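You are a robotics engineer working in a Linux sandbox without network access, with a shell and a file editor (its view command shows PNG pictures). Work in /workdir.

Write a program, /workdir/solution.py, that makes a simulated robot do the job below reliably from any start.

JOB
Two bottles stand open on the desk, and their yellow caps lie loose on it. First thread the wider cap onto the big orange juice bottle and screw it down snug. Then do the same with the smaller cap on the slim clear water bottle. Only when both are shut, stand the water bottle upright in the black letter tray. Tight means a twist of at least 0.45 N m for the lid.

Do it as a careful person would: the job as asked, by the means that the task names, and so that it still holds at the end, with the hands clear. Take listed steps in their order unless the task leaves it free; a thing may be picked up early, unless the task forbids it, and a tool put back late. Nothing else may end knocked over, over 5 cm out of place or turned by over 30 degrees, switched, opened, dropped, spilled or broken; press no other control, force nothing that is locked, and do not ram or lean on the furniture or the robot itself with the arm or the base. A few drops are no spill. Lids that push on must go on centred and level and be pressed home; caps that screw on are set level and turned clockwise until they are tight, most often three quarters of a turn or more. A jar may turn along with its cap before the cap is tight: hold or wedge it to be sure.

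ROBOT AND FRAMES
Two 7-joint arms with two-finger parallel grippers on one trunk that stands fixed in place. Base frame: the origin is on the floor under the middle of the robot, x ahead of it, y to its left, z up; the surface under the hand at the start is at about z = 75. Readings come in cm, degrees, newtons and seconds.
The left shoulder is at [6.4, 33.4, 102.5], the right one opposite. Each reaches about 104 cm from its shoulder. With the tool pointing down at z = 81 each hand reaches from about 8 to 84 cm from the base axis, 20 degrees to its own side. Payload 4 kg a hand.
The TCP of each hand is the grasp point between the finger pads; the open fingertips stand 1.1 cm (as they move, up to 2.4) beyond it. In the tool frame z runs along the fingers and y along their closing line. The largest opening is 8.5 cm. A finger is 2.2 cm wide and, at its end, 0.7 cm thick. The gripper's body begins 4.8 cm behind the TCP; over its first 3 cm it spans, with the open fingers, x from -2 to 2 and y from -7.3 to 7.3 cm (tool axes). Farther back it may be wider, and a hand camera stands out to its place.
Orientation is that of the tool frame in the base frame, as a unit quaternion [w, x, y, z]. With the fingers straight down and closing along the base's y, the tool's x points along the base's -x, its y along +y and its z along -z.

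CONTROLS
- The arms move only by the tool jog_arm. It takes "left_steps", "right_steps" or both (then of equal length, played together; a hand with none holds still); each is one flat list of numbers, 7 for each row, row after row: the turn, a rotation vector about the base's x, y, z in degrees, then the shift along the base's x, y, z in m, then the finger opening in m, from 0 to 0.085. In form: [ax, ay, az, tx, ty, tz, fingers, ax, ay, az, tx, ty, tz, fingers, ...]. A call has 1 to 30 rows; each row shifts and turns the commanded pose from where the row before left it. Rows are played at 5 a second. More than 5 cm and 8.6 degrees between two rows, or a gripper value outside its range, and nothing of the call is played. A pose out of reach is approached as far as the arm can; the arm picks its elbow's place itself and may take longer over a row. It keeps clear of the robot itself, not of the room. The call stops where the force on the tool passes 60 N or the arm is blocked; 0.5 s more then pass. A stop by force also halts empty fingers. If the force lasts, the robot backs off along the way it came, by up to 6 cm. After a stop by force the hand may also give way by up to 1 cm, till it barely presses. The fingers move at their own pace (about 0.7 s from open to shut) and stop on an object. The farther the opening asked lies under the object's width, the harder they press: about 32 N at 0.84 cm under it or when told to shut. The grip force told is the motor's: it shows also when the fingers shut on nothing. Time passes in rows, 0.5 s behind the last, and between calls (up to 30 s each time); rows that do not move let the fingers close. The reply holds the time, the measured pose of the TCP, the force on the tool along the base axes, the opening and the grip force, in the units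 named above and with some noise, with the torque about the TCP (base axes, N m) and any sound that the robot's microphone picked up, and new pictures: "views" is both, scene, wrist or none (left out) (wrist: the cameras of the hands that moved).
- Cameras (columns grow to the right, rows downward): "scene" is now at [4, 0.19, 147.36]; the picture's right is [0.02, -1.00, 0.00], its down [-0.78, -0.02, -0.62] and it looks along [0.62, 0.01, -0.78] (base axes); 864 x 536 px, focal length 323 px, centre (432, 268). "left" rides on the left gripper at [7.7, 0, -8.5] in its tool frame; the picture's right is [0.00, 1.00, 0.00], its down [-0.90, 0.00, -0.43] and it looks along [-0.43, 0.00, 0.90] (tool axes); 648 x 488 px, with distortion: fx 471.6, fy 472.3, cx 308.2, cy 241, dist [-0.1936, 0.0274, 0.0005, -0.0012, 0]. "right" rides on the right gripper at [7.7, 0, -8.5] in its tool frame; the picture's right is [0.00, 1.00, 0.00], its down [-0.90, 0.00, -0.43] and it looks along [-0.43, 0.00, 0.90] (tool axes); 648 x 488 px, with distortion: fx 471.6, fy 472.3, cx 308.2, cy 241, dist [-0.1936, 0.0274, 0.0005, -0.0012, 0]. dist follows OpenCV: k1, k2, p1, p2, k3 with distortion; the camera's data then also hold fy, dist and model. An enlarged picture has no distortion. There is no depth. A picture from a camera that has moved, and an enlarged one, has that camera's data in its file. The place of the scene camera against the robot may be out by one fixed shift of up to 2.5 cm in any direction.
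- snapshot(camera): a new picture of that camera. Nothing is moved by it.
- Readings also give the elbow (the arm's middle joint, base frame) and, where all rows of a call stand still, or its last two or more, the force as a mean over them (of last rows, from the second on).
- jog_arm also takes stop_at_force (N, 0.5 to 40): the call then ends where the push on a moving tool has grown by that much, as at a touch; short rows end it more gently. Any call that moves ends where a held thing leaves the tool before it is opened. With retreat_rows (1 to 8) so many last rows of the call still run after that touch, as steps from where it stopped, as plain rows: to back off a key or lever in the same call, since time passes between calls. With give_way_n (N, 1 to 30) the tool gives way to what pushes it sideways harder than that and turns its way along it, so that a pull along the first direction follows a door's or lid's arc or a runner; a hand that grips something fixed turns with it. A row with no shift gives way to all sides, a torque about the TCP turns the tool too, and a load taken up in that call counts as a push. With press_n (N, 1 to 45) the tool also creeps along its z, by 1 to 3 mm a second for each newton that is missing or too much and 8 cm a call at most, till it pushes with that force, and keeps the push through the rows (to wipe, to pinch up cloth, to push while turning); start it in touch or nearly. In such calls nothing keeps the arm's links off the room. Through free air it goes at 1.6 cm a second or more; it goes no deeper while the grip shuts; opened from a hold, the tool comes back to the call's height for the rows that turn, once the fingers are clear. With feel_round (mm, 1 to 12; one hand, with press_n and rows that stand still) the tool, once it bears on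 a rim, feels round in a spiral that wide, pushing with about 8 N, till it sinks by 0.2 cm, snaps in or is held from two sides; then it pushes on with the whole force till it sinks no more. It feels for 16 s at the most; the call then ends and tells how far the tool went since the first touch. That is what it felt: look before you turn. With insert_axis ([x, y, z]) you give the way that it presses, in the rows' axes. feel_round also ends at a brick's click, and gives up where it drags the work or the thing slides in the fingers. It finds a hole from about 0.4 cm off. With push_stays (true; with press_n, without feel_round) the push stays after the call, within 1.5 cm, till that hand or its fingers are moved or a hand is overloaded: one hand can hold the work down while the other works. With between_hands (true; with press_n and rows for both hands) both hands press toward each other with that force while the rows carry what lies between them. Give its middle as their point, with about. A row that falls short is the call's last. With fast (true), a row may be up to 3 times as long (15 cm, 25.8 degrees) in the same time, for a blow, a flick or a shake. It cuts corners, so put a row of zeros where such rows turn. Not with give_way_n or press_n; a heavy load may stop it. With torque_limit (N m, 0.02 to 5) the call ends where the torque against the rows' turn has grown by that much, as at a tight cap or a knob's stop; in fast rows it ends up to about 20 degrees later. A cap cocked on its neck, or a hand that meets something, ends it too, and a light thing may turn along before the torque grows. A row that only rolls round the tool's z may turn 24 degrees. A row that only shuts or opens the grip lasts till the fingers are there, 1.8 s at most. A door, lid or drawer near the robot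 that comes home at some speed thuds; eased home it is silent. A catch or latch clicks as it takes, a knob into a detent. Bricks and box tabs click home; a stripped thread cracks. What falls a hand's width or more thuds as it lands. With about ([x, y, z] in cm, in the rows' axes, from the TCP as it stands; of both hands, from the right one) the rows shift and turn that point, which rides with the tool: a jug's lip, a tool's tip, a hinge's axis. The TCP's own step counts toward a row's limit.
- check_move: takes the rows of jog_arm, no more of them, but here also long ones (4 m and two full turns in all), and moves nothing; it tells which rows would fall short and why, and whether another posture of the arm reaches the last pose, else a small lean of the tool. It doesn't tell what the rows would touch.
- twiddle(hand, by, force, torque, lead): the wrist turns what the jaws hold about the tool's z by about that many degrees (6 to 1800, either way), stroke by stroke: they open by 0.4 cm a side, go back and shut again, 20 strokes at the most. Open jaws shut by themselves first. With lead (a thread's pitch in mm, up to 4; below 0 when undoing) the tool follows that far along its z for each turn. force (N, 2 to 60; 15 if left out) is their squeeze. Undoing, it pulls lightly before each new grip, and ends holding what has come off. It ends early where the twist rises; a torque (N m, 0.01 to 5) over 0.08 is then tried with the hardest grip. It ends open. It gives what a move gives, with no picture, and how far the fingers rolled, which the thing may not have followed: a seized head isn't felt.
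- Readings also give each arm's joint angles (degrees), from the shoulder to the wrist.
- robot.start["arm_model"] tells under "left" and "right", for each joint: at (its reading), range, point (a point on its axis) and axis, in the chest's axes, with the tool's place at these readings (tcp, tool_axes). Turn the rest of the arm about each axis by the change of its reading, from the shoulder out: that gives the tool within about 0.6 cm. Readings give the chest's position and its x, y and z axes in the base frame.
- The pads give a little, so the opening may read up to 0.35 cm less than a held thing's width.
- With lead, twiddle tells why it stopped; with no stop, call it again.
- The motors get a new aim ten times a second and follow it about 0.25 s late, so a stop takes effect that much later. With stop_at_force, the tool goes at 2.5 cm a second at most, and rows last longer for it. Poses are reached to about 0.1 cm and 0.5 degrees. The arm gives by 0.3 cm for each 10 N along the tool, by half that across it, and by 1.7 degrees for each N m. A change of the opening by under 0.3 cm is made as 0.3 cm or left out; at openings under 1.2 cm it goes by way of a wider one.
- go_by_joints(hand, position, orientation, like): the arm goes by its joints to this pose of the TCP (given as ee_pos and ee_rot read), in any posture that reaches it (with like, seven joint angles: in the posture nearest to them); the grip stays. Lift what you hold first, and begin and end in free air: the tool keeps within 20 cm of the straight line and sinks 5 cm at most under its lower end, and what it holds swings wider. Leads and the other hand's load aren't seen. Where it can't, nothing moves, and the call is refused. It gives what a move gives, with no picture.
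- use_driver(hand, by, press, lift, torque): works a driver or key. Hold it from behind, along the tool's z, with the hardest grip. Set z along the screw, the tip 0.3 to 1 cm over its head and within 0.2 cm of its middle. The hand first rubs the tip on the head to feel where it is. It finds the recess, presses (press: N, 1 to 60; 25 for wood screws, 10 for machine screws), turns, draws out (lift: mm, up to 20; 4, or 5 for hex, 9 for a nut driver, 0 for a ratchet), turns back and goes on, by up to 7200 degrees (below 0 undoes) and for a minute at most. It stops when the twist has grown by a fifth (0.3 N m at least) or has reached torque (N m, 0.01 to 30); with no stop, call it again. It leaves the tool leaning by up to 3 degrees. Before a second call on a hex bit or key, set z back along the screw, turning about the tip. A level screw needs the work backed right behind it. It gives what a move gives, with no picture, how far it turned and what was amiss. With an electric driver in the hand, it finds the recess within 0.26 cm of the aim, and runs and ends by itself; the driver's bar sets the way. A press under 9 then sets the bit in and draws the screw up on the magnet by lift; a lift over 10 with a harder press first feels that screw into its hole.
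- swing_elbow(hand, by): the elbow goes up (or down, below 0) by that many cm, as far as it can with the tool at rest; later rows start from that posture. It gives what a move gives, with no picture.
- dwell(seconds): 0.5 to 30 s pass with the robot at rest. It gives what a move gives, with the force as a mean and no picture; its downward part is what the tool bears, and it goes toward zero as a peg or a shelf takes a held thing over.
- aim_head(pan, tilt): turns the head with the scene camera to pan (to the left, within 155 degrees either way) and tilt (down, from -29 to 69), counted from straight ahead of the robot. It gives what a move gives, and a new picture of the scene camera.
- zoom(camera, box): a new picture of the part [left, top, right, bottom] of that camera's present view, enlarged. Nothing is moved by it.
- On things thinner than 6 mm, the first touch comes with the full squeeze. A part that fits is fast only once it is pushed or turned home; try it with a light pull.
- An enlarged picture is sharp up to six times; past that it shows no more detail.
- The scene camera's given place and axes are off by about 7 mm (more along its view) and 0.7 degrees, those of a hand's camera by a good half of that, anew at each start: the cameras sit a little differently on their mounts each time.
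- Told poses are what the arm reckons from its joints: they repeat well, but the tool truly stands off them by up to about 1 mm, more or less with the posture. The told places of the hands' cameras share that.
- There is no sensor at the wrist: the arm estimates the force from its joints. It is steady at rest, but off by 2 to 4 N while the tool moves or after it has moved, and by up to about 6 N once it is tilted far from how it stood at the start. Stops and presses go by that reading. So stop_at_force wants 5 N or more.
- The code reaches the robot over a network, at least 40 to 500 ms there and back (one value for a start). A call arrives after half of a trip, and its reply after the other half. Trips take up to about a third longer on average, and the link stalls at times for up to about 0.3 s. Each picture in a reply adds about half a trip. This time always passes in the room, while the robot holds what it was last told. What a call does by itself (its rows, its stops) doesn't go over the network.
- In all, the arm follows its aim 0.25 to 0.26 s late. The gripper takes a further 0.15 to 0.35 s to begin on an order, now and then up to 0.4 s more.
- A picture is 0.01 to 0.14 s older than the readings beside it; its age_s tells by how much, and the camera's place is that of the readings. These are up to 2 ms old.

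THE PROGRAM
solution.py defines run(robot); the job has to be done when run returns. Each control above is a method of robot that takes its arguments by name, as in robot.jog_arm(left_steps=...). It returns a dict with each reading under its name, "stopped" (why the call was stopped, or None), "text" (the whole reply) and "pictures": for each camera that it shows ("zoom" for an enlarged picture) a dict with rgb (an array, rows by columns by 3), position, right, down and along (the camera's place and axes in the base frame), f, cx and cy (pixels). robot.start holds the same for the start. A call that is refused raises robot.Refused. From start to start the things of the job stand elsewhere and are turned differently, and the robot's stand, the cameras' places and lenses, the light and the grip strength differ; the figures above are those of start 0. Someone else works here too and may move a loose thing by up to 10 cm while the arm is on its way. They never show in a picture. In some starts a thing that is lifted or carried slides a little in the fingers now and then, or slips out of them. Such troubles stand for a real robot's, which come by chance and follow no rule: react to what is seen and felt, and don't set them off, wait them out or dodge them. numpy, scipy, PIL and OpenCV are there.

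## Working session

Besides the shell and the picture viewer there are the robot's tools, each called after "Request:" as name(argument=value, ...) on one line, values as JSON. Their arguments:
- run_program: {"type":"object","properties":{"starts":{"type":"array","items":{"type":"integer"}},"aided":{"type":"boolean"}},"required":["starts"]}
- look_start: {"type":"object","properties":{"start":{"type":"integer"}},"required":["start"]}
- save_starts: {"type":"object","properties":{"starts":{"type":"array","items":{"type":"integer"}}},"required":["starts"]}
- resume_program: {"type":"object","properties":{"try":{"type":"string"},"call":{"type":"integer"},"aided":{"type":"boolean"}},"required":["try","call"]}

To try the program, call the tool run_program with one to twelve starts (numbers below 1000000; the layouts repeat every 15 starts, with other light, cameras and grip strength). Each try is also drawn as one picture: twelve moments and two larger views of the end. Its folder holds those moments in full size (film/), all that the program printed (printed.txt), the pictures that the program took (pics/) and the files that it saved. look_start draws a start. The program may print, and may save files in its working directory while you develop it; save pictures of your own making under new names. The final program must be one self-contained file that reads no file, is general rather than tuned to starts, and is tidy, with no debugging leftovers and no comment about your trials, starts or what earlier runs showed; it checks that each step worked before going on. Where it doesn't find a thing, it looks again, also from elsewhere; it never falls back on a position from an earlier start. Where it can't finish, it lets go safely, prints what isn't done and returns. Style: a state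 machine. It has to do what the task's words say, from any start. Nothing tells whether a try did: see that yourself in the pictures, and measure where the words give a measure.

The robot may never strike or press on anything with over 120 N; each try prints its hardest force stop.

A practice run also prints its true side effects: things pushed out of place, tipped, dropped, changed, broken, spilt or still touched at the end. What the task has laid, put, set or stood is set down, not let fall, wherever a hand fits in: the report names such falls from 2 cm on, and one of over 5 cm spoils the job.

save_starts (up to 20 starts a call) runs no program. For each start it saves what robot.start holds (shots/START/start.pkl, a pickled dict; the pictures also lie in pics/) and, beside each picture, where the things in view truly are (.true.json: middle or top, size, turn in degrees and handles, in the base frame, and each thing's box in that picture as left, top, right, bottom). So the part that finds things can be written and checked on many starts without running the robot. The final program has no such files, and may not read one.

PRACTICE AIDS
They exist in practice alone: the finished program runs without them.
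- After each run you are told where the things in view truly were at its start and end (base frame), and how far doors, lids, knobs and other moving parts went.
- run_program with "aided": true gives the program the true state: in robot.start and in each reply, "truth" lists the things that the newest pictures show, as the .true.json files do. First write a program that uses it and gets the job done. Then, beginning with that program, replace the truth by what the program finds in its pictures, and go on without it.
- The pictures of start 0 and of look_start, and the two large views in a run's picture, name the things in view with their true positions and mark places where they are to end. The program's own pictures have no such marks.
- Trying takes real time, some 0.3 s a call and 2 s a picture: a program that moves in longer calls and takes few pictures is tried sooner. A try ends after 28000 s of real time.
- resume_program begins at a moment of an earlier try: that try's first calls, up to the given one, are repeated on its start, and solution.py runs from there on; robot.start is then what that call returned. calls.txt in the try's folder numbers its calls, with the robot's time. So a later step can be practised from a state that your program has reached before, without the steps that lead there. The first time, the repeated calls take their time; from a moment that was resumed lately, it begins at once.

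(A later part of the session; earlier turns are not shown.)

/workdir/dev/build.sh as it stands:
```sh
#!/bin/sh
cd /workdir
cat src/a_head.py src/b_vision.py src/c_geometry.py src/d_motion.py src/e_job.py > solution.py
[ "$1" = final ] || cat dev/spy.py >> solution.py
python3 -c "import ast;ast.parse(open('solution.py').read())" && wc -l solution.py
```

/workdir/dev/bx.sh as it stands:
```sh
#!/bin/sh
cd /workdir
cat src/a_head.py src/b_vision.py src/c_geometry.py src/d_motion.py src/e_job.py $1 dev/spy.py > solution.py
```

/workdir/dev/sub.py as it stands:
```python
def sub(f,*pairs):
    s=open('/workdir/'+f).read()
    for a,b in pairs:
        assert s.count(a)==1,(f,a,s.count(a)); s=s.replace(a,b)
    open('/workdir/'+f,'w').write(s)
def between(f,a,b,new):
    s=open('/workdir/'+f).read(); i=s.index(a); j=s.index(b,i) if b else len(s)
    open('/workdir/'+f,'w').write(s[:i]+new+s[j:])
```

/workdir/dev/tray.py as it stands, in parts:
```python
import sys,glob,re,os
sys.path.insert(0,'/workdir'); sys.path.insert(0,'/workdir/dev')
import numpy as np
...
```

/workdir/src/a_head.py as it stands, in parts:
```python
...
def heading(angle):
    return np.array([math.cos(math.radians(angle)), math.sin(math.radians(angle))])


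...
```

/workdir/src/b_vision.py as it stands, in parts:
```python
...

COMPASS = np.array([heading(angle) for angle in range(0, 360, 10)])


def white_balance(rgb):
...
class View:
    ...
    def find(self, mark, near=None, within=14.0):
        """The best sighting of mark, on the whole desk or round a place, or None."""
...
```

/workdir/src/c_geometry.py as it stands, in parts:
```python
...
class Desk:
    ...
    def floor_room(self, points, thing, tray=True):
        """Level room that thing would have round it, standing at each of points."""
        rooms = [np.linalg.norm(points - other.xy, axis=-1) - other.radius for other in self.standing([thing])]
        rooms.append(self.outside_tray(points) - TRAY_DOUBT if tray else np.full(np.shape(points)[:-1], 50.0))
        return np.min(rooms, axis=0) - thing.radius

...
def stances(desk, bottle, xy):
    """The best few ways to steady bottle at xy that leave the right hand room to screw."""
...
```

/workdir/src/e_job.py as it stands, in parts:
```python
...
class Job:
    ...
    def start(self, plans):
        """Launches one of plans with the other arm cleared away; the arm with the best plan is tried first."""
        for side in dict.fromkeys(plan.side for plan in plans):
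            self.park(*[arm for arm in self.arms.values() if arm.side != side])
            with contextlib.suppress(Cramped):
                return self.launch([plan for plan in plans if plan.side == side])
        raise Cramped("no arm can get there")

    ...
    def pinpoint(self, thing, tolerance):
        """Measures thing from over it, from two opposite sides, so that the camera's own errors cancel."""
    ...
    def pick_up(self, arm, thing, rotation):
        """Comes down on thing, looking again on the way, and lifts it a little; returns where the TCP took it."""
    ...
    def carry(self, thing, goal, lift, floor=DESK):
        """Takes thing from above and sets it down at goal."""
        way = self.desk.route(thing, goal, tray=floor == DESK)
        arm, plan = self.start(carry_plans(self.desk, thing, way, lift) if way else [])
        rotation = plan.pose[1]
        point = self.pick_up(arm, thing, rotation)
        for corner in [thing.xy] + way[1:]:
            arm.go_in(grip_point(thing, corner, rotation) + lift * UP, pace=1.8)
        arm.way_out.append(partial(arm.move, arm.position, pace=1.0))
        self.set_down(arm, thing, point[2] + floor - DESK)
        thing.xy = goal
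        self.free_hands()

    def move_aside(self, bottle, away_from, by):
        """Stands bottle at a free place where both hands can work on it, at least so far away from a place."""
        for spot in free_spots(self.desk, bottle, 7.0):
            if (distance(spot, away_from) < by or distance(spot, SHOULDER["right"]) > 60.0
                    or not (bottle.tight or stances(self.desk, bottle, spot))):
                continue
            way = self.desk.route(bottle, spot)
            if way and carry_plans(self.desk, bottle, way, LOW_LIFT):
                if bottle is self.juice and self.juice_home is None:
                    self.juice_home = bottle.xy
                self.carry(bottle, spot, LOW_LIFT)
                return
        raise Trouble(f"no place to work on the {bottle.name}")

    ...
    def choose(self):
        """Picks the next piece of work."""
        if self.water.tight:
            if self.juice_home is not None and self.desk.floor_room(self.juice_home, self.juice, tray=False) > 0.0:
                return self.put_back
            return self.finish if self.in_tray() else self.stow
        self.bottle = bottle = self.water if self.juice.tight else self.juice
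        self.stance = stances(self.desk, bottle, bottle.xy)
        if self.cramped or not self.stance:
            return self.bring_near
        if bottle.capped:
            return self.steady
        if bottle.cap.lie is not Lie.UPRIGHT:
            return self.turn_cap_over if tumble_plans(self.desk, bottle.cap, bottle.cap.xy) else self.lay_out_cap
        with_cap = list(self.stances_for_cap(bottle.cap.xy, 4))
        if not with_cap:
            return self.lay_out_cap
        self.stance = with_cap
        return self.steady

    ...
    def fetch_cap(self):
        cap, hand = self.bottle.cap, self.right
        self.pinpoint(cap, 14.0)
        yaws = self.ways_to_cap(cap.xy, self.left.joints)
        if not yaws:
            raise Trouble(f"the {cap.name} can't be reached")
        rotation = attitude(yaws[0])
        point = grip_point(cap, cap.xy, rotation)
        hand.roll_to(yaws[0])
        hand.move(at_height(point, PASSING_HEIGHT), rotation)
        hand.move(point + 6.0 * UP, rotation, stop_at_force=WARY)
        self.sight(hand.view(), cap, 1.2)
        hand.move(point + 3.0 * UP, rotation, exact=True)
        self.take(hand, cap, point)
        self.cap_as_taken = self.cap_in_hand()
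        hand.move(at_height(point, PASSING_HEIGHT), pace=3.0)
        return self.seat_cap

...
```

```bash
cd /workdir && python3 - <<'EOF'
import ast,re,collections
src=open('solution.py').read(); t=ast.parse(src)
names=collections.Counter(re.findall(r'[A-Za-z_][A-Za-z_0-9]*',src))
defs=[n.name for n in ast.walk(t) if isinstance(n,(ast.FunctionDef,ast.ClassDef))]
defs+=[x.id for n in t.body if isinstance(n,ast.Assign) for tg in n.targets for x in ast.walk(tg) if isinstance(x,ast.Name)]
defs+=[a.asname or a.name for n in t.body if isinstance(n,(ast.Import,ast.ImportFrom)) for a in n.names]
print('used once only:',[d for d in defs if names[d]<2])
for f in ast.walk(t):
    if isinstance(f,ast.FunctionDef):
        used={x.id for x in ast.walk(f) if isinstance(x,ast.Name) and isinstance(x.ctx,ast.Load)}
        st={x.id for x in ast.walk(f) if isinstance(x,ast.Name) and isinstance(x.ctx,ast.Store)}|{a.arg for a in f.args.args}
        u=st-used-{'_','self'}
        if u: print(f.name,u)
EOF
grep -n "within" solution.py; grep -n -i "truth\|open(\|debug\|start [0-9]\|trial\|run [0-9]" solution.py; grep -n "#" solution.py | cut -c1-150
```

```text
used once only: ['__post_init__']
254:        """Places within area where the picture is yellow about as mark would make it, likeliest first."""
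273:    def find(self, mark, near=None, within=14.0):
275:        area = SEARCH_AREA if near is None else np.repeat(near, 2) + within * np.array([-1.0, 1.0, -1.0, 1.0])
294:        """How a cap lies, seen from above: open side up, it is much darker within its rim than on it."""
23:TRAY_DOUBT = 2.5   # how far the head's camera may misplace the tray
51:    outline: tuple       # (heights, radii) of a solid that holds the thing at any turn
52:    grip_height: float   # where the fingertips take it from above
53:    width: float         # the opening that they read there
64:    axis: float = 0.0          # its bearing while the cap stands on its edge
65:    open_side: float = None    # the bearing towards which it was last tipped onto its edge
76:    hold_height: float = 0.0   # height of the steadying hand
77:    hold_gap: tuple = ()       # openings at which that hand is on the stiff part of the shoulder
78:    thin_width: float = None   # the width there, if the wall is thin enough to give in a grip
79:    seat: float = 0.0          # height of the cap's lower edge when it rests on the thread
80:    firm_steps: int = 0        # how many steps a tight cap is turned on at most; the bottle may slip round in them
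81:    soft_yaw: float = None     # the steadying hand's yaw at which the wall gave way
154:# ---------------------------------------------------------------- seeing
171:    axis: float = None   # the bearing of the axis of a cap that stands on its edge
356:# ---------------------------------------------------------------- the arms' geometry
516:# ---------------------------------------------------------------- planning
521:TUMBLE = {Lie.UPTURNED: 90.0, Lie.ON_EDGE: 45.0}   # how far a cap is tipped; from its edge it falls the rest
702:# ---------------------------------------------------------------- moving
730:        self.load = None       # the thing that it carries
731:        self.way_out = []      # steps that undo what it is in the middle of, last first
855:# ---------------------------------------------------------------- the job
857:CAP_GRIP = 2.47     # height of the TCP over the lower edge of a cap that it holds
858:TIGHT = 0.5         # the twist asked for, with a margin for the reading
859:SNUG = 0.7          # the twist at which there is no need to go on
860:WARY = 15.0         # the push at which a hand stops that comes down between things
861:LOW_LIFT = 2.7      # more than a thing can slide in the fingers, so that it never drags
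862:SAFE_DENT = 0.4     # how far a thin wall may be pressed in
863:DENT_FORCE = 16.0   # the least grip that may press it in so far
864:MOST_SETBACKS = 5   # for each state
879:        self.bottle = self.juice      # the one in work
880:        self.stance = []              # ways for the left hand to steady it
881:        self.juice_home = None        # where the juice belongs while it stands elsewhere
882:        self.unloaded_force = None    # what the left hand read before it bore down
883:        self.cap_as_taken = None      # how the cap lay in the fingers when they shut on it
884:        self.cramped = False          # whether the last setback was for want of room
885:        self.plan = None              # the way that an arm last set out on in this state
886:        self.failed_plans = []        # ways that ended in a setback; others are tried first
904:    # -- getting about
944:    # -- looking
1041:    # -- handling
1172:    # -- states
```

```bash
cd /workdir && python3 - <<'EOF'
import glob,re
import numpy as np
n=0
for f in sorted(glob.glob('runs/0[1-4]*/log.txt')):
    n+=1; last={}; state=''; hands={}; drop=False
    for l in open(f):
        if l.startswith('>>> ['): state=l.split()[3]
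        if 'left the tool' in l or 'TEST' in l or 'thud' in l: drop=True
        m=re.match(r'#(\d+) \S+ .*? t=(\S+) (right|left) n=(\d+) p=\[(.*?)\]',l)
        if m: hands[m[3]]=np.array(eval(m[5]))
        m=re.match(r'\s+truth #(\d+) (\S+) \[(.*?)\]',l)
        if m:
            p=np.array(eval(m[3])); o=last.get(m[2]); last[m[2]]=p
            if o is not None and np.linalg.norm((p-o)[:2])>1.5 and abs(p[2]-o[2])<0.3 and not drop and state not in('lay_out_cap','bring_near','put_back','stow','seat_cap','turn_cap_over','recover'):
                print(f,state,m[1],m[2],o,p,hands)
print(n)
EOF
cat > /tmp/e5.py <<'EOF'
import sys; sys.path.insert(0,'/workdir/dev')
from sub import sub
sub('src/e_job.py',
("        if self.water.tight:\n", "        if self.juice.tight and self.water.tight:\n"))
sub('src/b_vision.py',
("    def find(self, mark, near=None, within=14.0):", "    def find(self, mark, near=None):"),
("np.repeat(near, 2) + within * np.array([-1.0, 1.0, -1.0, 1.0])", "np.repeat(near, 2) + np.tile([-NEARBY, NEARBY], 2)"),
("COMPASS = np.array([heading(angle) for angle in range(0, 360, 10)])\n",
 "COMPASS = np.array([heading(angle) for angle in range(0, 360, 10)])\nNEARBY = 14.0   # how far from its last place a thing is looked for, since someone may have moved it\n"))
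sub('src/e_job.py', ("self.pinpoint(cap, 14.0)", "self.pinpoint(cap, NEARBY)"))
EOF
python3 /tmp/e5.py
cat > dev/x_moved.py <<'EOF'


_done = set()


def _stale(name, which):
    f = getattr(Job, name)

    def g(self):
        thing = which(self)
        key = (name, thing.name)
        if key not in _done:
            _done.add(key)
            rng = np.random.default_rng(int(abs(self.rig.robot.start['right_ee_pos'][0] * 100)) + len(_done))
            for _ in range(200):
                xy = thing.xy + rng.uniform(4.0, 10.0) * heading(rng.uniform(0, 360))
                ok = self.desk.floor_room(xy, thing) > 2.0 and 28.0 < xy[0] < 76.0
                if ok and name == 'steady':
                    st = stances(self.desk, thing, xy)
                    ok = bool(st)
                    if ok: self.stance = st
                if ok:
                    print("TEST STALE", thing.name, thing.xy.round(1), xy.round(1))
                    thing.xy = xy
                    break
        return f(self)
    g.__name__ = name
    setattr(Job, name, g)


_stale('steady', lambda job: job.bottle)
_stale('fetch_cap', lambda job: job.bottle.cap)
_stale('lay_out_cap', lambda job: job.bottle.cap)
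_stale('bring_near', lambda job: job.bottle)
_stale('stow', lambda job: job.water)
EOF
dev/bx.sh dev/x_moved.py; awk 'length>120' src/*.py
```

```text
runs/016_start0/log.txt  59 lid4.1 [ 42.  -34.2 101.8] [ 66.1 -33.6 101.9] {'left': array([ 66.13, -33.44,  91.1 ]), 'right': array([ 66.05, -33.5 , 103.5 ])}
runs/016_start0/log.txt  143 lid3.2 [ 39.9 -10.2 101.5] [ 48.2  10.1 101.5] {'left': array([48.19, 10.19, 92.79]), 'right': array([ 48.12,  10.14, 103.47])}
runs/016_start0/log.txt  227 water [48.  10.7 93.7] [47.2 37.  93.7] {'left': array([ 47.06,  36.94, 104.75]), 'right': array([ 30.02, -57.95, 116.05])}
runs/016_start0/log.txt  227 lid3.2 [ 48.   10.7 104. ] [ 47.2  37.  104.1] {'left': array([ 47.06,  36.94, 104.75]), 'right': array([ 30.02, -57.95, 116.05])}
runs/020_start7/log.txt  4 lid3.2 [ 35.   -4.9 101.7] [ 59.4 -12.4 102. ] {'right': array([ 59.42, -12.51, 103.5 ])}
runs/020_start7/log.txt  6 lid3.2 [ 59.4 -12.4 102. ] [ 35.   -4.9 102. ] {'right': array([ 35.04,  -4.98, 103.48])}
runs/020_start7/log.txt  8 lid3.2 [ 35.   -4.9 102. ] [ 59.5 -12.4 102. ] {'right': array([ 59.5 , -12.44, 103.5 ])}
runs/020_start7/log.txt  10 lid3.2 [ 59.5 -12.4 102. ] [ 35.   -4.9 102. ] {'right': array([ 35.08,  -4.92, 103.45])}
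runs/020_start7/log.txt  12 lid3.2 [ 35.   -4.9 102. ] [ 59.4 -12.4 102. ] {'right': array([ 59.43, -12.53, 103.51])}
runs/020_start7/log.txt  14 lid3.2 [ 59.4 -12.4 102. ] [ 35.1  -4.9 102.1] {'right': array([ 35.13,  -4.96, 103.56])}
runs/020_start7/log.txt  16 lid3.2 [ 35.1  -4.9 102.1] [ 59.3 -12.4 102. ] {'right': array([ 59.4 , -12.48, 103.44])}
runs/020_start7/log.txt  18 lid3.2 [ 59.3 -12.4 102. ] [ 35.1  -4.9 102.1] {'right': array([ 35.14,  -4.99, 103.53])}
runs/020_start7/log.txt  20 lid3.2 [ 35.1  -4.9 102.1] [ 59.4 -12.4 102.3] {'right': array([ 59.44, -12.5 , 103.55])}
runs/020_start7/log.txt  22 lid3.2 [ 59.4 -12.4 102.3] [ 35.   -4.9 102.2] {'right': array([ 35.09,  -4.95, 103.43])}
runs/020_start7/log.txt  24 lid3.2 [ 35.   -4.9 102.2] [ 59.4 -12.4 102.4] {'right': array([ 59.47, -12.48, 103.56])}
runs/020_start7/log.txt  26 lid3.2 [ 59.4 -12.4 102.4] [ 35.   -5.  102.3] {'right': array([ 35.05,  -4.99, 103.52])}
runs/020_start7/log.txt  28 lid3.2 [ 35.   -5.  102.3] [ 59.4 -12.4 102.3] {'right': array([ 59.45, -12.47, 103.47])}
runs/020_start7/log.txt  30 lid3.2 [ 59.4 -12.4 102.3] [ 35.   -4.9 102.3] {'right': array([ 35.05,  -4.96, 103.51])}
runs/020_start7/log.txt  32 lid3.2 [ 35.   -4.9 102.3] [ 59.4 -12.4 102.3] {'right': array([ 59.43, -12.5 , 103.53])}
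runs/020_start7/log.txt  34 lid3.2 [ 59.4 -12.4 102.3] [ 35.1  -4.9 102.3] {'right': array([ 35.11,  -4.96, 103.52])}
runs/039_start73/log.txt  4 orang [78.2 -6.2 88. ] [76.  -7.4 88.1] {'left': array([74.99, -7.39, 98.81])}
runs/039_start73/log.txt  6 orang [76.  -7.4 88.1] [73.9 -8.7 88. ] {'left': array([72.86, -8.74, 98.79])}
runs/039_start73/log.txt  8 orang [73.9 -8.7 88. ] [71.7 -9.8 88. ] {'left': array([70.71, -9.82, 98.77])}
runs/039_start73/log.txt  10 orang [71.7 -9.8 88. ] [ 69.5 -11.2  88. ] {'left': array([ 68.44, -11.23,  98.77])}
runs/039_start73/log.txt  12 orang [ 69.5 -11.2  88. ] [ 67.4 -12.4  88.1] {'left': array([ 66.39, -12.42,  98.81])}
140
```

Request:
run_program(starts=[426,427,428,429,430,431,432,433,434,439], aided=true)

```text
start 426: the program ran to its end; ended at 712 s after 343 calls; force stops 0; side effects: none; picture: runs/048_start426/film.png
truly, at the start (base frame, cm): orange juice bottle middle [53.4, -26.3, 85.4], turned -46.0 degrees; water bottle middle [62.6, 6.6, 85.6], turned 127.0 degrees; letter tray top [60.8, 36.4, 75.4], turned -148.0 degrees; lid middle [42.0, -24.0, 75.7], turned 90.0 degrees; lid middle [40.0, 0.0, 75.6], turned 90.0 degrees
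truly, at the end (base frame, cm): orange juice bottle middle [53.6, -26.4, 85.4], turned -45.0 degrees; water bottle middle [60.1, 35.7, 86.0], turned 105.0 degrees; lid middle [60.1, 35.7, 96.4], turned -172.0 degrees; lid middle [53.6, -26.4, 95.4], turned -134.0 degrees
[0 s] survey
[23 s] choose [ 53.6 -25.8] [62.6  7.2] [ 42.2 -23.3] [39.8  0.6]
[23 s] lay_out_cap
TEST STALE wide cap [ 42.2 -23.3] [ 36.6 -18.5]
lay_out_cap: the wide cap has moved
[48 s] recover
[54 s] survey
[73 s] choose [ 53.6 -25.8] [62.6  7.2] [ 42.1 -23.3] [39.8  0.6]
[73 s] lay_out_cap
[123 s] choose [ 53.6 -25.8] [62.6  7.2] [ 36. -24.] [39.8  0.6]
[123 s] steady
TEST STALE juice bottle [ 53.6 -25.8] [ 53.1 -31.2]
steady: the juice bottle has moved
[145 s] recover
[147 s] survey
[164 s] choose [ 53.  -25.9] [62.1  6.9] [ 35.8 -23.7] [39.4  0.1]
[164 s] steady
[204 s] fetch_cap
TEST STALE wide cap [ 35.8 -23.7] [ 28.1 -29.1]
[242 s] seat_cap
[254 s] screw_down
[267 s] tighten
The wide cap is on the juice bottle, tightened with 0.68 N m.
[290 s] let_go
[313 s] choose [ 53.5 -26.4] [62.1  6.9] [39.4  0.1]
[313 s] bring_near
TEST STALE water bottle [62.1  6.9] [59.2 -0.8]
bring_near: the water bottle has moved
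[332 s] recover
[334 s] survey
[351 s] choose [ 53.7 -25.8] [62.6  7.2] [39.8  0.6]
[351 s] bring_near
[387 s] choose [ 53.7 -25.8] [54.  0.] [39.8  0.6]
[387 s] steady
TEST STALE water bottle [54.  0.] [50.8  3.3]
steady: the water bottle has moved
[408 s] recover
[410 s] survey
[425 s] choose [ 53.1 -26.1] [53.7  0.2] [39.5  0.2]
[425 s] steady
[469 s] fetch_cap
TEST STALE small cap [39.5  0.2] [36.6 -6.2]
[506 s] seat_cap
[518 s] screw_down
[531 s] tighten
The small cap is on the water bottle, tightened with 0.71 N m.
[580 s] let_go
[600 s] choose [ 53.1 -26.1] [54.2 -0.1]
[600 s] stow
TEST STALE water bottle [54.2 -0.1] [53.  -7.5]
stow: the water bottle has moved
[622 s] recover
[624 s] survey
[639 s] choose [ 53.7 -25.9] [54.   0.6]
[639 s] stow
[685 s] survey
[706 s] choose [ 53.7 -25.9] [60.1 35.6]
[706 s] finish
Both bottles are shut, and the water bottle stands in the tray.

start 427: the program ran to its end; ended at 592 s after 305 calls; force stops 0; side effects: none; picture: runs/048_start427/film.png
truly, at the start (base frame, cm): orange juice bottle middle [49.5, 1.5, 85.4], turned -151.0 degrees; water bottle middle [60.6, 4.3, 85.6], turned -81.0 degrees; letter tray top [56.3, 35.5, 75.4], turned 157.0 degrees; lid middle [37.0, -29.0, 75.7], turned 90.0 degrees; lid middle [35.0, -5.0, 75.6], turned 90.0 degrees
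truly, at the end (base frame, cm): orange juice bottle middle [49.7, 1.7, 85.4], turned -161.0 degrees; water bottle middle [54.9, 35.9, 86.0], turned -87.0 degrees; lid middle [54.9, 35.9, 96.4], turned -103.0 degrees
[0 s] survey
[25 s] choose [49.4  1.8] [60.6  4.5] [ 37.1 -28.7] [35.  -4.8]
[25 s] steady
TEST STALE juice bottle [49.4  1.8] [40.7  4.1]
steady: the juice bottle has moved
[40 s] recover
[42 s] survey
[59 s] choose [49.4  1.4] [60.3  4.1] [ 37.  -28.9] [35.1 -5. ]
[59 s] steady
[100 s] fetch_cap
TEST STALE wide cap [ 37.  -28.9] [ 39.5 -22.7]
[135 s] seat_cap
[154 s] screw_down
[167 s] tighten
The wide cap is on the juice bottle, tightened with 0.63 N m.
[188 s] let_go
[210 s] choose [49.8  1.6] [60.3  4.1] [35.1 -5. ]
[210 s] bring_near
TEST STALE water bottle [60.3  4.1] [64.8 -0.5]
bring_near: the water bottle has moved
[225 s] recover
[227 s] survey
[244 s] choose [49.4  1.9] [60.5  4.6] [35.  -4.8]
[244 s] bring_near
[275 s] choose [49.4  1.9] [60. -9.] [35.  -4.8]
[275 s] steady
TEST STALE water bottle [60. -9.] [ 60.  -16.6]
steady: the water bottle has moved
[289 s] recover
[291 s] survey
[308 s] choose [49.6  1.5] [59.9 -9.4] [35.1 -5. ]
[308 s] steady
[345 s] fetch_cap
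TEST STALE small cap [35.1 -5. ] [ 36.1 -12.1]
[380 s] seat_cap
[400 s] screw_down
[413 s] tighten
The small cap is on the water bottle, tightened with 0.67 N m.
[461 s] let_go
[481 s] choose [49.6  1.5] [60.3 -9.5]
[481 s] stow
TEST STALE water bottle [60.3 -9.5] [ 68.9 -10.9]
stow: the water bottle isn't to be seen
[502 s] recover
[504 s] survey
[517 s] choose [49.8  1.7] [60.  -9.1]
[517 s] stow
[566 s] survey
[587 s] choose [49.4  2. ] [55.3 35.8]
[587 s] finish
Both bottles are shut, and the water bottle stands in the tray.

start 428: the program ran to its end; ended at 580 s after 262 calls; force stops 0; side effects: none; picture: runs/048_start428/film.png
truly, at the start (base frame, cm): orange juice bottle middle [63.0, -27.2, 85.4], turned -12.0 degrees; water bottle middle [45.9, 6.2, 85.6], turned 167.0 degrees; letter tray top [49.1, 37.5, 75.4], turned 89.0 degrees; lid middle [42.0, -34.0, 75.7], turned 90.0 degrees; letter tray middle [49.1, 37.5, 78.2], turned 89.0 degrees; lid middle [40.0, -10.0, 75.6], turned 90.0 degrees
truly, at the end (base frame, cm): orange juice bottle middle [63.0, -27.3, 85.4], turned -11.0 degrees; water bottle middle [50.1, 39.6, 86.0], turned 162.0 degrees; letter tray top [49.1, 37.5, 75.4], turned 89.0 degrees; lid middle [50.1, 39.6, 96.4], turned -95.0 degrees
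[0 s] survey
[27 s] choose [ 63.5 -26.9] [45.9  6.8] [ 42.5 -33.5] [40.2 -9.2]
[27 s] steady
TEST STALE juice bottle [ 63.5 -26.9] [ 59.3 -26.3]
steady: the juice bottle has moved
[44 s] recover
[46 s] survey
[70 s] choose [ 62.8 -26.6] [45.4  6.6] [ 41.9 -33.2] [39.5 -9.4]
[70 s] steady
[116 s] fetch_cap
TEST STALE wide cap [ 41.9 -33.2] [ 44.3 -29.5]
[158 s] seat_cap
[180 s] screw_down
[193 s] tighten
The wide cap is on the juice bottle, tightened with 0.70 N m.
[220 s] let_go
[242 s] choose [ 62.9 -27.1] [45.4  6.6] [39.5 -9.4]
[242 s] steady
TEST STALE water bottle [45.4  6.6] [45.1  2.5]
steady: the water bottle has moved
[260 s] recover
[262 s] survey
[283 s] choose [ 62.8 -26.7] [45.4  6.6] [39.5 -9.4]
[283 s] steady
[334 s] fetch_cap
TEST STALE small cap [39.5 -9.4] [ 41.9 -16. ]
[373 s] seat_cap
SLIDE 0.17
SLIDE 0.17
[395 s] screw_down
[408 s] tighten
The small cap is on the water bottle, tightened with 0.76 N m.
[434 s] let_go
[456 s] choose [ 62.8 -26.7] [45.8  6.2]
[456 s] stow
TEST STALE water bottle [45.8  6.2] [40.6  6.8]
stow: the water bottle has moved
[479 s] recover
[481 s] survey
[500 s] choose [ 63.3 -26.9] [45.7  6.7]
[500 s] stow
[550 s] survey
[574 s] choose [ 63.3 -26.8] [50.  39.7]
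[574 s] finish
Both bottles are shut, and the water bottle stands in the tray.

start 429: the program ran to its end; ended at 688 s after 372 calls; force stops 0; side effects: none; picture: runs/048_start429/film.png
truly, at the start (base frame, cm): orange juice bottle middle [72.7, -30.8, 85.4], turned 157.0 degrees; water bottle middle [68.7, 9.7, 85.6], turned -116.0 degrees; letter tray top [61.4, 36.3, 75.4], turned 78.0 degrees
truly, at the end (base frame, cm): orange juice bottle middle [68.2, -33.2, 85.4], turned 160.0 degrees; water bottle middle [61.3, 36.4, 86.0], turned -135.0 degrees; letter tray top [61.4, 36.3, 75.4], turned 78.0 degrees; lid middle [61.3, 36.4, 96.4], turned 26.0 degrees
[0 s] survey
[24 s] choose [ 72.8 -31. ] [68.8  9.6] [ 47.2 -29. ] [45.1 -5. ]
[24 s] bring_near
TEST STALE juice bottle [ 72.8 -31. ] [ 68.3 -33.3]
bring_near: the juice bottle has moved
[32 s] recover
[34 s] survey
[52 s] choose [ 72.8 -31. ] [68.8  9.6] [ 47.1 -29.1] [45.1 -5. ]
[52 s] bring_near
[79 s] choose [ 66. -33.] [68.8  9.6] [ 47.1 -29.1] [45.1 -5. ]
[79 s] steady
TEST STALE juice bottle [ 66. -33.] [ 69.8 -26.9]
steady: the juice bottle has moved
[85 s] recover
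[87 s] survey
[105 s] choose [ 66. -33.] [68.8  9.5] [ 47.1 -29. ] [45. -5.]
[105 s] steady
[143 s] fetch_cap
TEST STALE wide cap [ 47.1 -29. ] [ 39.3 -30.2]
[178 s] seat_cap
[198 s] screw_down
[227 s] tighten
The wide cap is on the juice bottle, tightened with 0.71 N m.
[245 s] let_go
[266 s] choose [ 66.2 -33.3] [68.8  9.5] [45. -5.]
[266 s] bring_near
TEST STALE water bottle [68.8  9.5] [65.8  1.6]
bring_near: the water bottle has moved
[283 s] recover
[284 s] survey
[302 s] choose [ 66.2 -33. ] [68.9  9.6] [45.2 -5. ]
[302 s] bring_near
[339 s] choose [ 66.2 -33. ] [51.  6.] [45.2 -5. ]
[339 s] steady
TEST STALE water bottle [51.  6.] [42.6  4.2]
steady: the water bottle has moved
[360 s] recover
[362 s] survey
[378 s] choose [ 66.2 -33.3] [51.6  5.8] [45.1 -5. ]
[378 s] steady
[419 s] fetch_cap
TEST STALE small cap [45.1 -5. ] [39.  -8.8]
[452 s] seat_cap
[469 s] screw_down
[495 s] tighten
The small cap is on the water bottle, tightened with 0.59 N m.
[539 s] let_go
[559 s] choose [ 66.2 -33.3] [51.7  5.8]
[559 s] put_back
[593 s] choose [ 68.3 -33.3] [51.7  5.8]
[593 s] stow
TEST STALE water bottle [51.7  5.8] [55.5 10.8]
stow: the water bottle has moved
[606 s] recover
[607 s] survey
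[620 s] choose [ 68.3 -33.3] [51.5  5.8]
[620 s] stow
[663 s] survey
[683 s] choose [ 68.2 -33.2] [60.9 36.5]
[683 s] finish
Both bottles are shut, and the water bottle stands in the tray.

start 430: the program ran to its end; ended at 786 s after 411 calls; force stops 0; side effects: none; picture: runs/048_start430/film.png
truly, at the start (base frame, cm): orange juice bottle middle [42.8, -6.7, 85.4], turned 164.0 degrees; water bottle middle [30.4, 7.7, 85.6], turned -71.0 degrees; letter tray top [38.2, 39.5, 75.4], turned 55.0 degrees; lid middle [37.0, -29.0, 75.7], turned 90.0 degrees; lid middle [35.0, -5.0, 75.6], turned 90.0 degrees
truly, at the end (base frame, cm): orange juice bottle middle [42.8, -7.4, 85.4], turned 165.0 degrees; water bottle middle [37.1, 41.1, 86.0], turned -70.0 degrees; letter tray top [38.2, 39.5, 75.4], turned 55.0 degrees; lid middle [37.1, 41.1, 96.4], turned 38.0 degrees; letter tray middle [38.2, 39.5, 78.3], turned 55.0 degrees
[0 s] survey
[20 s] choose [42.6 -6.6] [30.2  7.7] [ 36.8 -28.6] [34.7 -4.8]
[20 s] steady
TEST STALE juice bottle [42.6 -6.6] [ 45.1 -13.2]
steady: the juice bottle has moved
[36 s] recover
[38 s] survey
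[54 s] choose [42.7 -7. ] [30.4  7.3] [ 36.7 -29.2] [35.  -5.4]
[54 s] steady
[94 s] fetch_cap
TEST STALE wide cap [ 36.7 -29.2] [ 29.5 -36. ]
[128 s] seat_cap
seat_cap: stopped in row 7 (right hand): the held thing left the tool; the commanded pose is now the measured one
[130 s] recover
[146 s] survey
[171 s] choose [42.7 -7.2] [30.4  7.3] [ 43.4 -13.7] [34.9 -5.4]
[171 s] lay_out_cap
TEST STALE wide cap [ 43.4 -13.7] [ 51.1 -19.6]
lay_out_cap: the wide cap isn't to be seen
[186 s] recover
[192 s] survey
[208 s] choose [42.7 -7.1] [30.4  7.3] [ 43.4 -13.5] [34.8 -5.2]
[208 s] lay_out_cap
[242 s] choose [ 63. -24.] [30.4  7.3] [ 43.4 -13.5] [34.8 -5.2]
[242 s] turn_cap_over
[288 s] survey
[305 s] choose [ 62.9 -23.9] [30.4  7.3] [ 41.3 -14.2] [34.9 -5.4]
[305 s] steady
[340 s] fetch_cap
[370 s] seat_cap
SLIDE -0.25
SLIDE -0.24
[399 s] screw_down
[412 s] tighten
The wide cap is on the juice bottle, tightened with 0.61 N m.
[434 s] let_go
[454 s] choose [ 63.4 -23.9] [30.4  7.3] [34.9 -5.4]
[454 s] steady
TEST STALE water bottle [30.4  7.3] [29.9  0.7]
steady: the water bottle has moved
[473 s] recover
[474 s] survey
[492 s] choose [ 63.1 -24.1] [30.5  7.3] [34.9 -5.4]
[492 s] steady
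[528 s] fetch_cap
TEST STALE small cap [34.9 -5.4] [ 39.4 -13.6]
[562 s] seat_cap
[574 s] screw_down
[602 s] tighten
The small cap is on the water bottle, tightened with 0.73 N m.
[629 s] let_go
[649 s] choose [ 63.1 -24.1] [30.6  7.6]
[649 s] put_back
[690 s] choose [42.7 -7.1] [30.6  7.6]
[690 s] stow
TEST STALE water bottle [30.6  7.6] [32.2 15.1]
stow: the water bottle has moved
[703 s] recover
[705 s] survey
[718 s] choose [42.4 -7.3] [30.1  7.5]
[718 s] stow
[762 s] survey
[782 s] choose [42.5 -7.3] [37.  40.6]
[782 s] finish
Both bottles are shut, and the water bottle stands in the tray.

start 431: the program ran to its end; ended at 799 s after 362 calls; force stops 0; side effects: none; picture: runs/048_start431/film.png
truly, at the start (base frame, cm): orange juice bottle middle [46.0, -35.1, 85.4], turned 122.0 degrees; water bottle middle [47.6, -2.7, 85.6], turned -16.0 degrees; letter tray top [48.4, 38.0, 75.4], turned 87.0 degrees; lid middle [37.0, -34.0, 75.7], turned 90.0 degrees; lid middle [35.0, -10.0, 75.6], turned 90.0 degrees; letter tray middle [48.4, 38.0, 78.2], turned 87.0 degrees
truly, at the end (base frame, cm): orange juice bottle middle [46.0, -35.2, 85.4], turned 115.0 degrees; water bottle middle [48.1, 37.6, 86.0], turned -26.0 degrees; lid middle [48.1, 37.6, 96.4], turned -121.0 degrees; lid middle [46.0, -35.2, 95.4], turned -85.0 degrees
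[0 s] survey
[24 s] choose [ 46.4 -35.5] [48.1 -2.8] [ 37.5 -34.1] [35.4 -9.9]
[24 s] lay_out_cap
TEST STALE wide cap [ 37.5 -34.1] [ 36.7 -28.1]
lay_out_cap: the wide cap has moved
[48 s] recover
[55 s] survey
[78 s] choose [ 46.4 -35.5] [48.1 -2.8] [ 37.5 -34.1] [35.4 -9.9]
[78 s] lay_out_cap
lay_out_cap: stopped in row 18 (left hand): the held thing left the tool; the commanded pose is now the measured one
[128 s] recover
[137 s] survey
[159 s] choose [ 46.4 -35.5] [48.1 -2.8] [ 53.8 -18.3] [35.4 -9.9]
[159 s] steady
TEST STALE juice bottle [ 46.4 -35.5] [ 50.7 -31.4]
steady: the juice bottle has moved
[175 s] recover
[178 s] survey
[201 s] choose [ 46.5 -35.1] [47.9 -2.5] [ 53.7 -17.7] [35.2 -9.7]
[201 s] steady
[244 s] fetch_cap
TEST STALE wide cap [ 53.7 -17.7] [ 53.  -10.3]
[286 s] seat_cap
SLIDE -0.12
[301 s] screw_down
[305 s] tighten
[369 s] screw_down
[379 s] tighten
The wide cap is on the juice bottle, tightened with 0.85 N m.
[405 s] let_go
[429 s] choose [ 46.1 -35.4] [47.9 -2.5] [35.2 -9.7]
[429 s] steady
TEST STALE water bottle [47.9 -2.5] [51.4  0.9]
steady: the water bottle has moved
[450 s] recover
[453 s] survey
[474 s] choose [ 46.4 -35.3] [47.9 -2.4] [35.2 -9.7]
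[474 s] steady
[521 s] fetch_cap
TEST STALE small cap [35.2 -9.7] [ 33.9 -15.7]
[562 s] seat_cap
[575 s] screw_down
[590 s] tighten
The small cap is on the water bottle, tightened with 0.67 N m.
[653 s] let_go
[676 s] choose [ 46.4 -35.3] [47.7 -2.8]
[676 s] stow
TEST STALE water bottle [47.7 -2.8] [39.5 -0.7]
stow: the water bottle has moved
[698 s] recover
[700 s] survey
[718 s] choose [ 46.2 -35.5] [48.  -2.9]
[718 s] stow
[769 s] survey
[793 s] choose [ 46.2 -35.5] [47.9 37.7]
[793 s] finish
Both bottles are shut, and the water bottle stands in the tray.

start 432: the program ran to its end; ended at 494 s after 263 calls; force stops 0; side effects: none; picture: runs/048_start432/film.png
truly, at the start (base frame, cm): orange juice bottle middle [50.4, -30.6, 85.4], turned 134.0 degrees; water bottle middle [60.5, -5.6, 85.6], turned -144.0 degrees; letter tray top [59.3, 26.4, 75.4], turned 129.0 degrees; lid middle [37.0, -34.0, 75.7], turned 90.0 degrees; lid middle [35.0, -10.0, 75.6], turned 90.0 degrees
truly, at the end (base frame, cm): orange juice bottle middle [50.4, -30.6, 85.4], turned 134.0 degrees; water bottle middle [58.2, 24.5, 86.0], turned -151.0 degrees; lid middle [50.4, -30.6, 95.4], turned 90.0 degrees
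[0 s] survey
[21 s] choose [ 50.3 -30.7] [60.5 -5.7] [ 36.8 -34.1] [ 34.9 -10.2]
[21 s] steady
TEST STALE juice bottle [ 50.3 -30.7] [ 51.7 -40.3]
steady: the juice bottle has moved
[35 s] recover
[37 s] survey
[56 s] choose [ 50.4 -30.7] [60.6 -5.6] [ 37.1 -34.2] [ 35.2 -10.1]
[56 s] steady
[91 s] fetch_cap
TEST STALE wide cap [ 37.1 -34.2] [ 42.5 -36.6]
[124 s] seat_cap
[140 s] screw_down
[151 s] tighten
The wide cap is on the juice bottle, tightened with 0.57 N m.
[172 s] let_go
[191 s] choose [ 50.4 -30.8] [60.6 -5.6] [ 35.2 -10.1]
[191 s] steady
TEST STALE water bottle [60.6 -5.6] [57.2 -3.3]
steady: the water bottle has moved
[212 s] recover
[214 s] survey
[230 s] choose [ 50.4 -30.8] [60.5 -5.6] [ 35.1 -10.1]
[230 s] steady
[271 s] fetch_cap
TEST STALE small cap [ 35.1 -10.1] [ 41.3 -11.1]
[307 s] seat_cap
[325 s] screw_down
[337 s] tighten
The small cap is on the water bottle, tightened with 0.61 N m.
[367 s] let_go
[386 s] choose [ 50.4 -30.8] [60.4 -5.8]
[386 s] stow
TEST STALE water bottle [60.4 -5.8] [ 62.  -12.3]
stow: the water bottle isn't to be seen
[407 s] recover
[409 s] survey
[424 s] choose [ 50.2 -30.7] [60.3 -5.8]
[424 s] stow
[469 s] survey
[489 s] choose [ 50.2 -30.7] [58.4 24.9]
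[489 s] finish
Both bottles are shut, and the water bottle stands in the tray.

start 433: the program ran to its end; ended at 719 s after 371 calls; force stops 0; side effects: none; picture: runs/048_start433/film.png
truly, at the start (base frame, cm): orange juice bottle middle [78.2, -6.3, 85.4], turned 135.0 degrees; water bottle middle [67.1, 14.3, 85.6], turned 12.0 degrees; letter tray top [37.3, 27.3, 75.4], turned -7.0 degrees; lid middle [37.0, -29.0, 75.7], turned 90.0 degrees
truly, at the end (base frame, cm): orange juice bottle middle [68.6, -5.2, 85.4], turned 129.0 degrees; water bottle middle [40.0, 27.9, 86.0], turned -19.0 degrees; letter tray top [37.3, 27.3, 75.4], turned -7.0 degrees; lid middle [40.0, 27.9, 96.4], turned 47.0 degrees
[0 s] survey
[24 s] choose [77.5 -6.1] [66.6 14.3] [ 36.7 -28.7] [34.5 -5. ]
[24 s] bring_near
TEST STALE juice bottle [77.5 -6.1] [67.8 -5.1]
bring_near: the juice bottle has moved
[30 s] recover
[32 s] survey
[53 s] choose [77.6 -6.1] [66.5 14.2] [ 36.7 -28.7] [34.4 -5. ]
[53 s] bring_near
[83 s] choose [ 63. -15.] [66.5 14.2] [ 36.7 -28.7] [34.4 -5. ]
[83 s] steady
TEST STALE juice bottle [ 63. -15.] [ 56.  -12.3]
steady: the juice bottle has moved
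[98 s] recover
[100 s] survey
[120 s] choose [ 63.1 -15.5] [66.7 13.6] [ 36.5 -29.3] [34.6 -5.7]
[120 s] steady
[159 s] fetch_cap
TEST STALE wide cap [ 36.5 -29.3] [ 32.3 -23.3]
[194 s] seat_cap
SLIDE 0.1
[214 s] screw_down
[226 s] tighten
The wide cap is on the juice bottle, tightened with 0.70 N m.
[247 s] let_go
[269 s] choose [ 63.7 -15.1] [66.7 13.6] [34.6 -5.7]
[269 s] bring_near
TEST STALE water bottle [66.7 13.6] [66.3 20.3]
bring_near: the water bottle has moved
[288 s] recover
[290 s] survey
[307 s] choose [ 63.1 -14.8] [66.5 14.2] [34.4 -5. ]
[307 s] bring_near
[347 s] choose [ 63.1 -14.8] [48. -3.] [34.4 -5. ]
[347 s] steady
TEST STALE water bottle [48. -3.] [42.8 -2.6]
steady: the water bottle has moved
[368 s] recover
[370 s] survey
[384 s] choose [ 63.2 -15.7] [47.6 -3.7] [34.6 -5.7]
[384 s] steady
[426 s] fetch_cap
TEST STALE small cap [34.6 -5.7] [30.  -4.3]
[459 s] seat_cap
SLIDE 0.27
[491 s] screw_down
[505 s] tighten
The small cap is on the water bottle, tightened with 0.72 N m.
[562 s] let_go
[584 s] choose [ 63.2 -15.7] [48.  -3.2]
[584 s] put_back
[622 s] choose [67.8 -5.1] [48.  -3.2]
[622 s] stow
TEST STALE water bottle [48.  -3.2] [ 49.4 -12. ]
stow: the water bottle isn't to be seen
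[635 s] recover
[637 s] survey
[651 s] choose [67.9 -5.1] [47.3 -3. ]
[651 s] stow
[694 s] survey
[714 s] choose [67.9 -5. ] [40.2 27.7]
[714 s] finish
Both bottles are shut, and the water bottle stands in the tray.

start 434: the program ran to its end; ended at 681 s after 348 calls; force stops 0; side effects: none; picture: runs/048_start434/film.png
truly, at the start (base frame, cm): orange juice bottle middle [61.2, -29.3, 85.4], turned 129.0 degrees; water bottle middle [60.1, 12.1, 85.6], turned 61.0 degrees; letter tray top [56.0, 34.8, 75.4], turned 100.0 degrees; lid middle [37.0, -29.0, 75.7], turned 90.0 degrees; lid middle [35.0, -5.0, 75.6], turned 90.0 degrees
truly, at the end (base frame, cm): orange juice bottle middle [61.1, -29.6, 85.4], turned 117.0 degrees; water bottle middle [54.2, 35.0, 86.0], turned 51.0 degrees; lid middle [54.2, 35.0, 96.4], turned -68.0 degrees
[0 s] survey
[26 s] choose [ 61.2 -29.3] [60.1 12.1] [ 37.1 -28.9] [34.9 -4.9]
[26 s] steady
TEST STALE juice bottle [ 61.2 -29.3] [ 59.3 -23.7]
steady: the juice bottle has moved
[42 s] recover
[44 s] survey
[64 s] choose [ 61.  -29.4] [59.9 11.9] [ 36.8 -28.9] [34.7 -5.1]
[64 s] steady
[103 s] fetch_cap
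TEST STALE wide cap [ 36.8 -28.9] [ 29.9 -26.4]
[142 s] seat_cap
[161 s] screw_down
[174 s] tighten
The wide cap is on the juice bottle, tightened with 0.60 N m.
[196 s] let_go
[217 s] choose [ 61.2 -29.7] [59.9 11.9] [34.7 -5.1]
[217 s] bring_near
TEST STALE water bottle [59.9 11.9] [50.6  9.5]
bring_near: the water bottle has moved
[234 s] recover
[236 s] survey
[254 s] choose [ 61.1 -29.5] [60.2 12.2] [34.9 -4.9]
[254 s] bring_near
bring_near: stopped in row 6 (left hand): the held thing left the tool; the commanded pose is now the measured one
[277 s] recover
[283 s] survey
[300 s] choose [ 61.1 -29.5] [60.1 12.1] [34.9 -4.9]
[300 s] bring_near
[336 s] choose [ 61.1 -29.5] [51.  6.] [34.9 -4.9]
[336 s] steady
TEST STALE water bottle [51.  6.] [55.2  7.8]
steady: the water bottle has moved
[357 s] recover
[359 s] survey
[377 s] choose [ 60.9 -29.7] [50.6  6. ] [34.7 -5.1]
[377 s] steady
[421 s] fetch_cap
TEST STALE small cap [34.7 -5.1] [34.7 -0.9]
[457 s] seat_cap
SLIDE 0.71
SLIDE 0.72
[486 s] screw_down
[490 s] tighten
[518 s] screw_down
[529 s] tighten
The small cap is on the water bottle, tightened with 0.72 N m.
[553 s] let_go
[573 s] choose [ 60.9 -29.7] [50.8  6. ]
[573 s] stow
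TEST STALE water bottle [50.8  6. ] [45.6  7.3]
stow: the water bottle has moved
[594 s] recover
[596 s] survey
[612 s] choose [ 61.1 -29.5] [50.6  6. ]
[612 s] stow
[655 s] survey
[676 s] choose [ 61.1 -29.5] [54.2 34.4]
[676 s] finish
Both bottles are shut, and the water bottle stands in the tray.

start 439: the program ran to its end; ended at 754 s after 378 calls; force stops 0; side effects: none; picture: runs/048_start439/film.png
truly, at the start (base frame, cm): orange juice bottle middle [44.8, -41.7, 85.4], turned -157.0 degrees; water bottle middle [35.5, 3.1, 85.6], turned -116.0 degrees; letter tray top [57.8, 19.8, 75.4], turned -177.0 degrees; lid middle [40.0, -5.0, 75.6], turned 90.0 degrees; letter tray middle [57.8, 19.8, 78.2], turned -177.0 degrees; lid middle [42.0, -29.0, 75.7], turned 90.0 degrees
truly, at the end (base frame, cm): orange juice bottle middle [44.8, -41.8, 85.4], turned -157.0 degrees; water bottle middle [58.0, 18.8, 86.0], turned -119.0 degrees; letter tray top [57.8, 19.8, 75.4], turned -177.0 degrees; lid middle [44.8, -41.8, 95.4], turned 118.0 degrees
[0 s] survey
[19 s] choose [ 44.2 -41.9] [35.2  2.4] [ 41.3 -29.4] [39.6 -5.7]
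[19 s] lay_out_cap
TEST STALE wide cap [ 41.3 -29.4] [ 41.3 -21.1]
lay_out_cap: the wide cap has moved
[46 s] recover
[52 s] survey
[69 s] choose [ 44.2 -41.9] [35.2  2.4] [ 41.3 -29.4] [39.6 -5.7]
[69 s] lay_out_cap
[123 s] choose [ 44.2 -41.9] [35.2  2.4] [ 36. -21.] [39.6 -5.7]
[123 s] steady
TEST STALE juice bottle [ 44.2 -41.9] [ 46.8 -34.2]
steady: the juice bottle has moved
[137 s] recover
[139 s] survey
[155 s] choose [ 44.2 -41.9] [35.2  2.4] [ 35.5 -21.6] [39.6 -5.7]
[155 s] steady
[195 s] fetch_cap
TEST STALE wide cap [ 35.5 -21.6] [ 35.5 -11.9]
fetch_cap: the wide cap isn't to be seen
[198 s] recover
[213 s] survey
[234 s] choose [ 44.2 -42. ] [35.2  2.4] [ 35.5 -21.6] [39.6 -5.7]
[234 s] steady
[270 s] fetch_cap
[301 s] seat_cap
SLIDE -0.15
[318 s] screw_down
[330 s] tighten
The wide cap is on the juice bottle, tightened with 0.77 N m.
[352 s] let_go
[371 s] choose [ 44.8 -42. ] [35.2  2.4] [39.6 -5.7]
[371 s] lay_out_cap
TEST STALE small cap [39.6 -5.7] [34.2 -8.2]
lay_out_cap: the small cap isn't to be seen
[395 s] recover
[402 s] survey
[416 s] choose [ 44.4 -41.3] [34.9  3.1] [39.3 -4.9]
[416 s] lay_out_cap
[460 s] choose [ 44.4 -41.3] [34.9  3.1] [ 39. -12.]
[460 s] steady
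TEST STALE water bottle [34.9  3.1] [28.1 -0.8]
steady: the water bottle has moved
[473 s] recover
[475 s] survey
[492 s] choose [ 44.1 -42.1] [35.3  2.5] [ 38.6 -13. ]
[492 s] steady
[539 s] fetch_cap
TEST STALE small cap [ 38.6 -13. ] [33.1 -8.1]
[572 s] seat_cap
[588 s] screw_down
[614 s] tighten
The small cap is on the water bottle, tightened with 0.87 N m.
[635 s] let_go
[654 s] choose [ 44.1 -42.1] [35.5  3. ]
[654 s] stow
TEST STALE water bottle [35.5  3. ] [35.  -2.5]
stow: the water bottle has moved
[676 s] recover
[677 s] survey
[692 s] choose [ 44.4 -41.4] [34.8  2.8]
[692 s] stow
[735 s] survey
[750 s] choose [ 44.4 -41.3] [57.5 18.7]
[750 s] finish
Both bottles are shut, and the water bottle stands in the tray.
```

```bash
cd /workdir && cat > /tmp/e6.py <<'EOF'
import sys; sys.path.insert(0,'/workdir/dev')
from sub import sub
sub('src/e_job.py',
("""                if bottle is self.juice and self.juice_home is None:
                    self.juice_home = bottle.xy
""", ""),
("""        point = self.pick_up(arm, thing, rotation)
        for corner""", """        point = self.pick_up(arm, thing, rotation)
        if thing is self.juice and self.juice_home is None:
            self.juice_home = thing.xy
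        for corner"""))
EOF
python3 /tmp/e6.py; awk 'length>120' src/*.py; sed -n '/def carry/,/def grip_shoulder/p' src/e_job.py; dev/build.sh final; grep -c "_Spy\|TEST" solution.py
```

```text
    def carry(self, thing, goal, lift, floor=DESK):
        """Takes thing from above and sets it down at goal."""
        way = self.desk.route(thing, goal, tray=floor == DESK)
        arm, plan = self.start(carry_plans(self.desk, thing, way, lift) if way else [])
        rotation = plan.pose[1]
        point = self.pick_up(arm, thing, rotation)
        if thing is self.juice and self.juice_home is None:
            self.juice_home = thing.xy
        for corner in [thing.xy] + way[1:]:
            arm.go_in(grip_point(thing, corner, rotation) + lift * UP, pace=1.8)
        arm.way_out.append(partial(arm.move, arm.position, pace=1.0))
        self.set_down(arm, thing, point[2] + floor - DESK)
        thing.xy = goal
        self.free_hands()

    def move_aside(self, bottle, away_from, by):
        """Stands bottle at a free place where both hands can work on it, at least so far away from a place."""
        for spot in free_spots(self.desk, bottle, 7.0):
            if (distance(spot, away_from) < by or distance(spot, SHOULDER["right"]) > 60.0
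                    or not (bottle.tight or stances(self.desk, bottle, spot))):
                continue
            way = self.desk.route(bottle, spot)
            if way and carry_plans(self.desk, bottle, way, LOW_LIFT):
                self.carry(bottle, spot, LOW_LIFT)
                return
        raise Trouble(f"no place to work on the {bottle.name}")

    def grip_shoulder(self):
1406 solution.py
0
```

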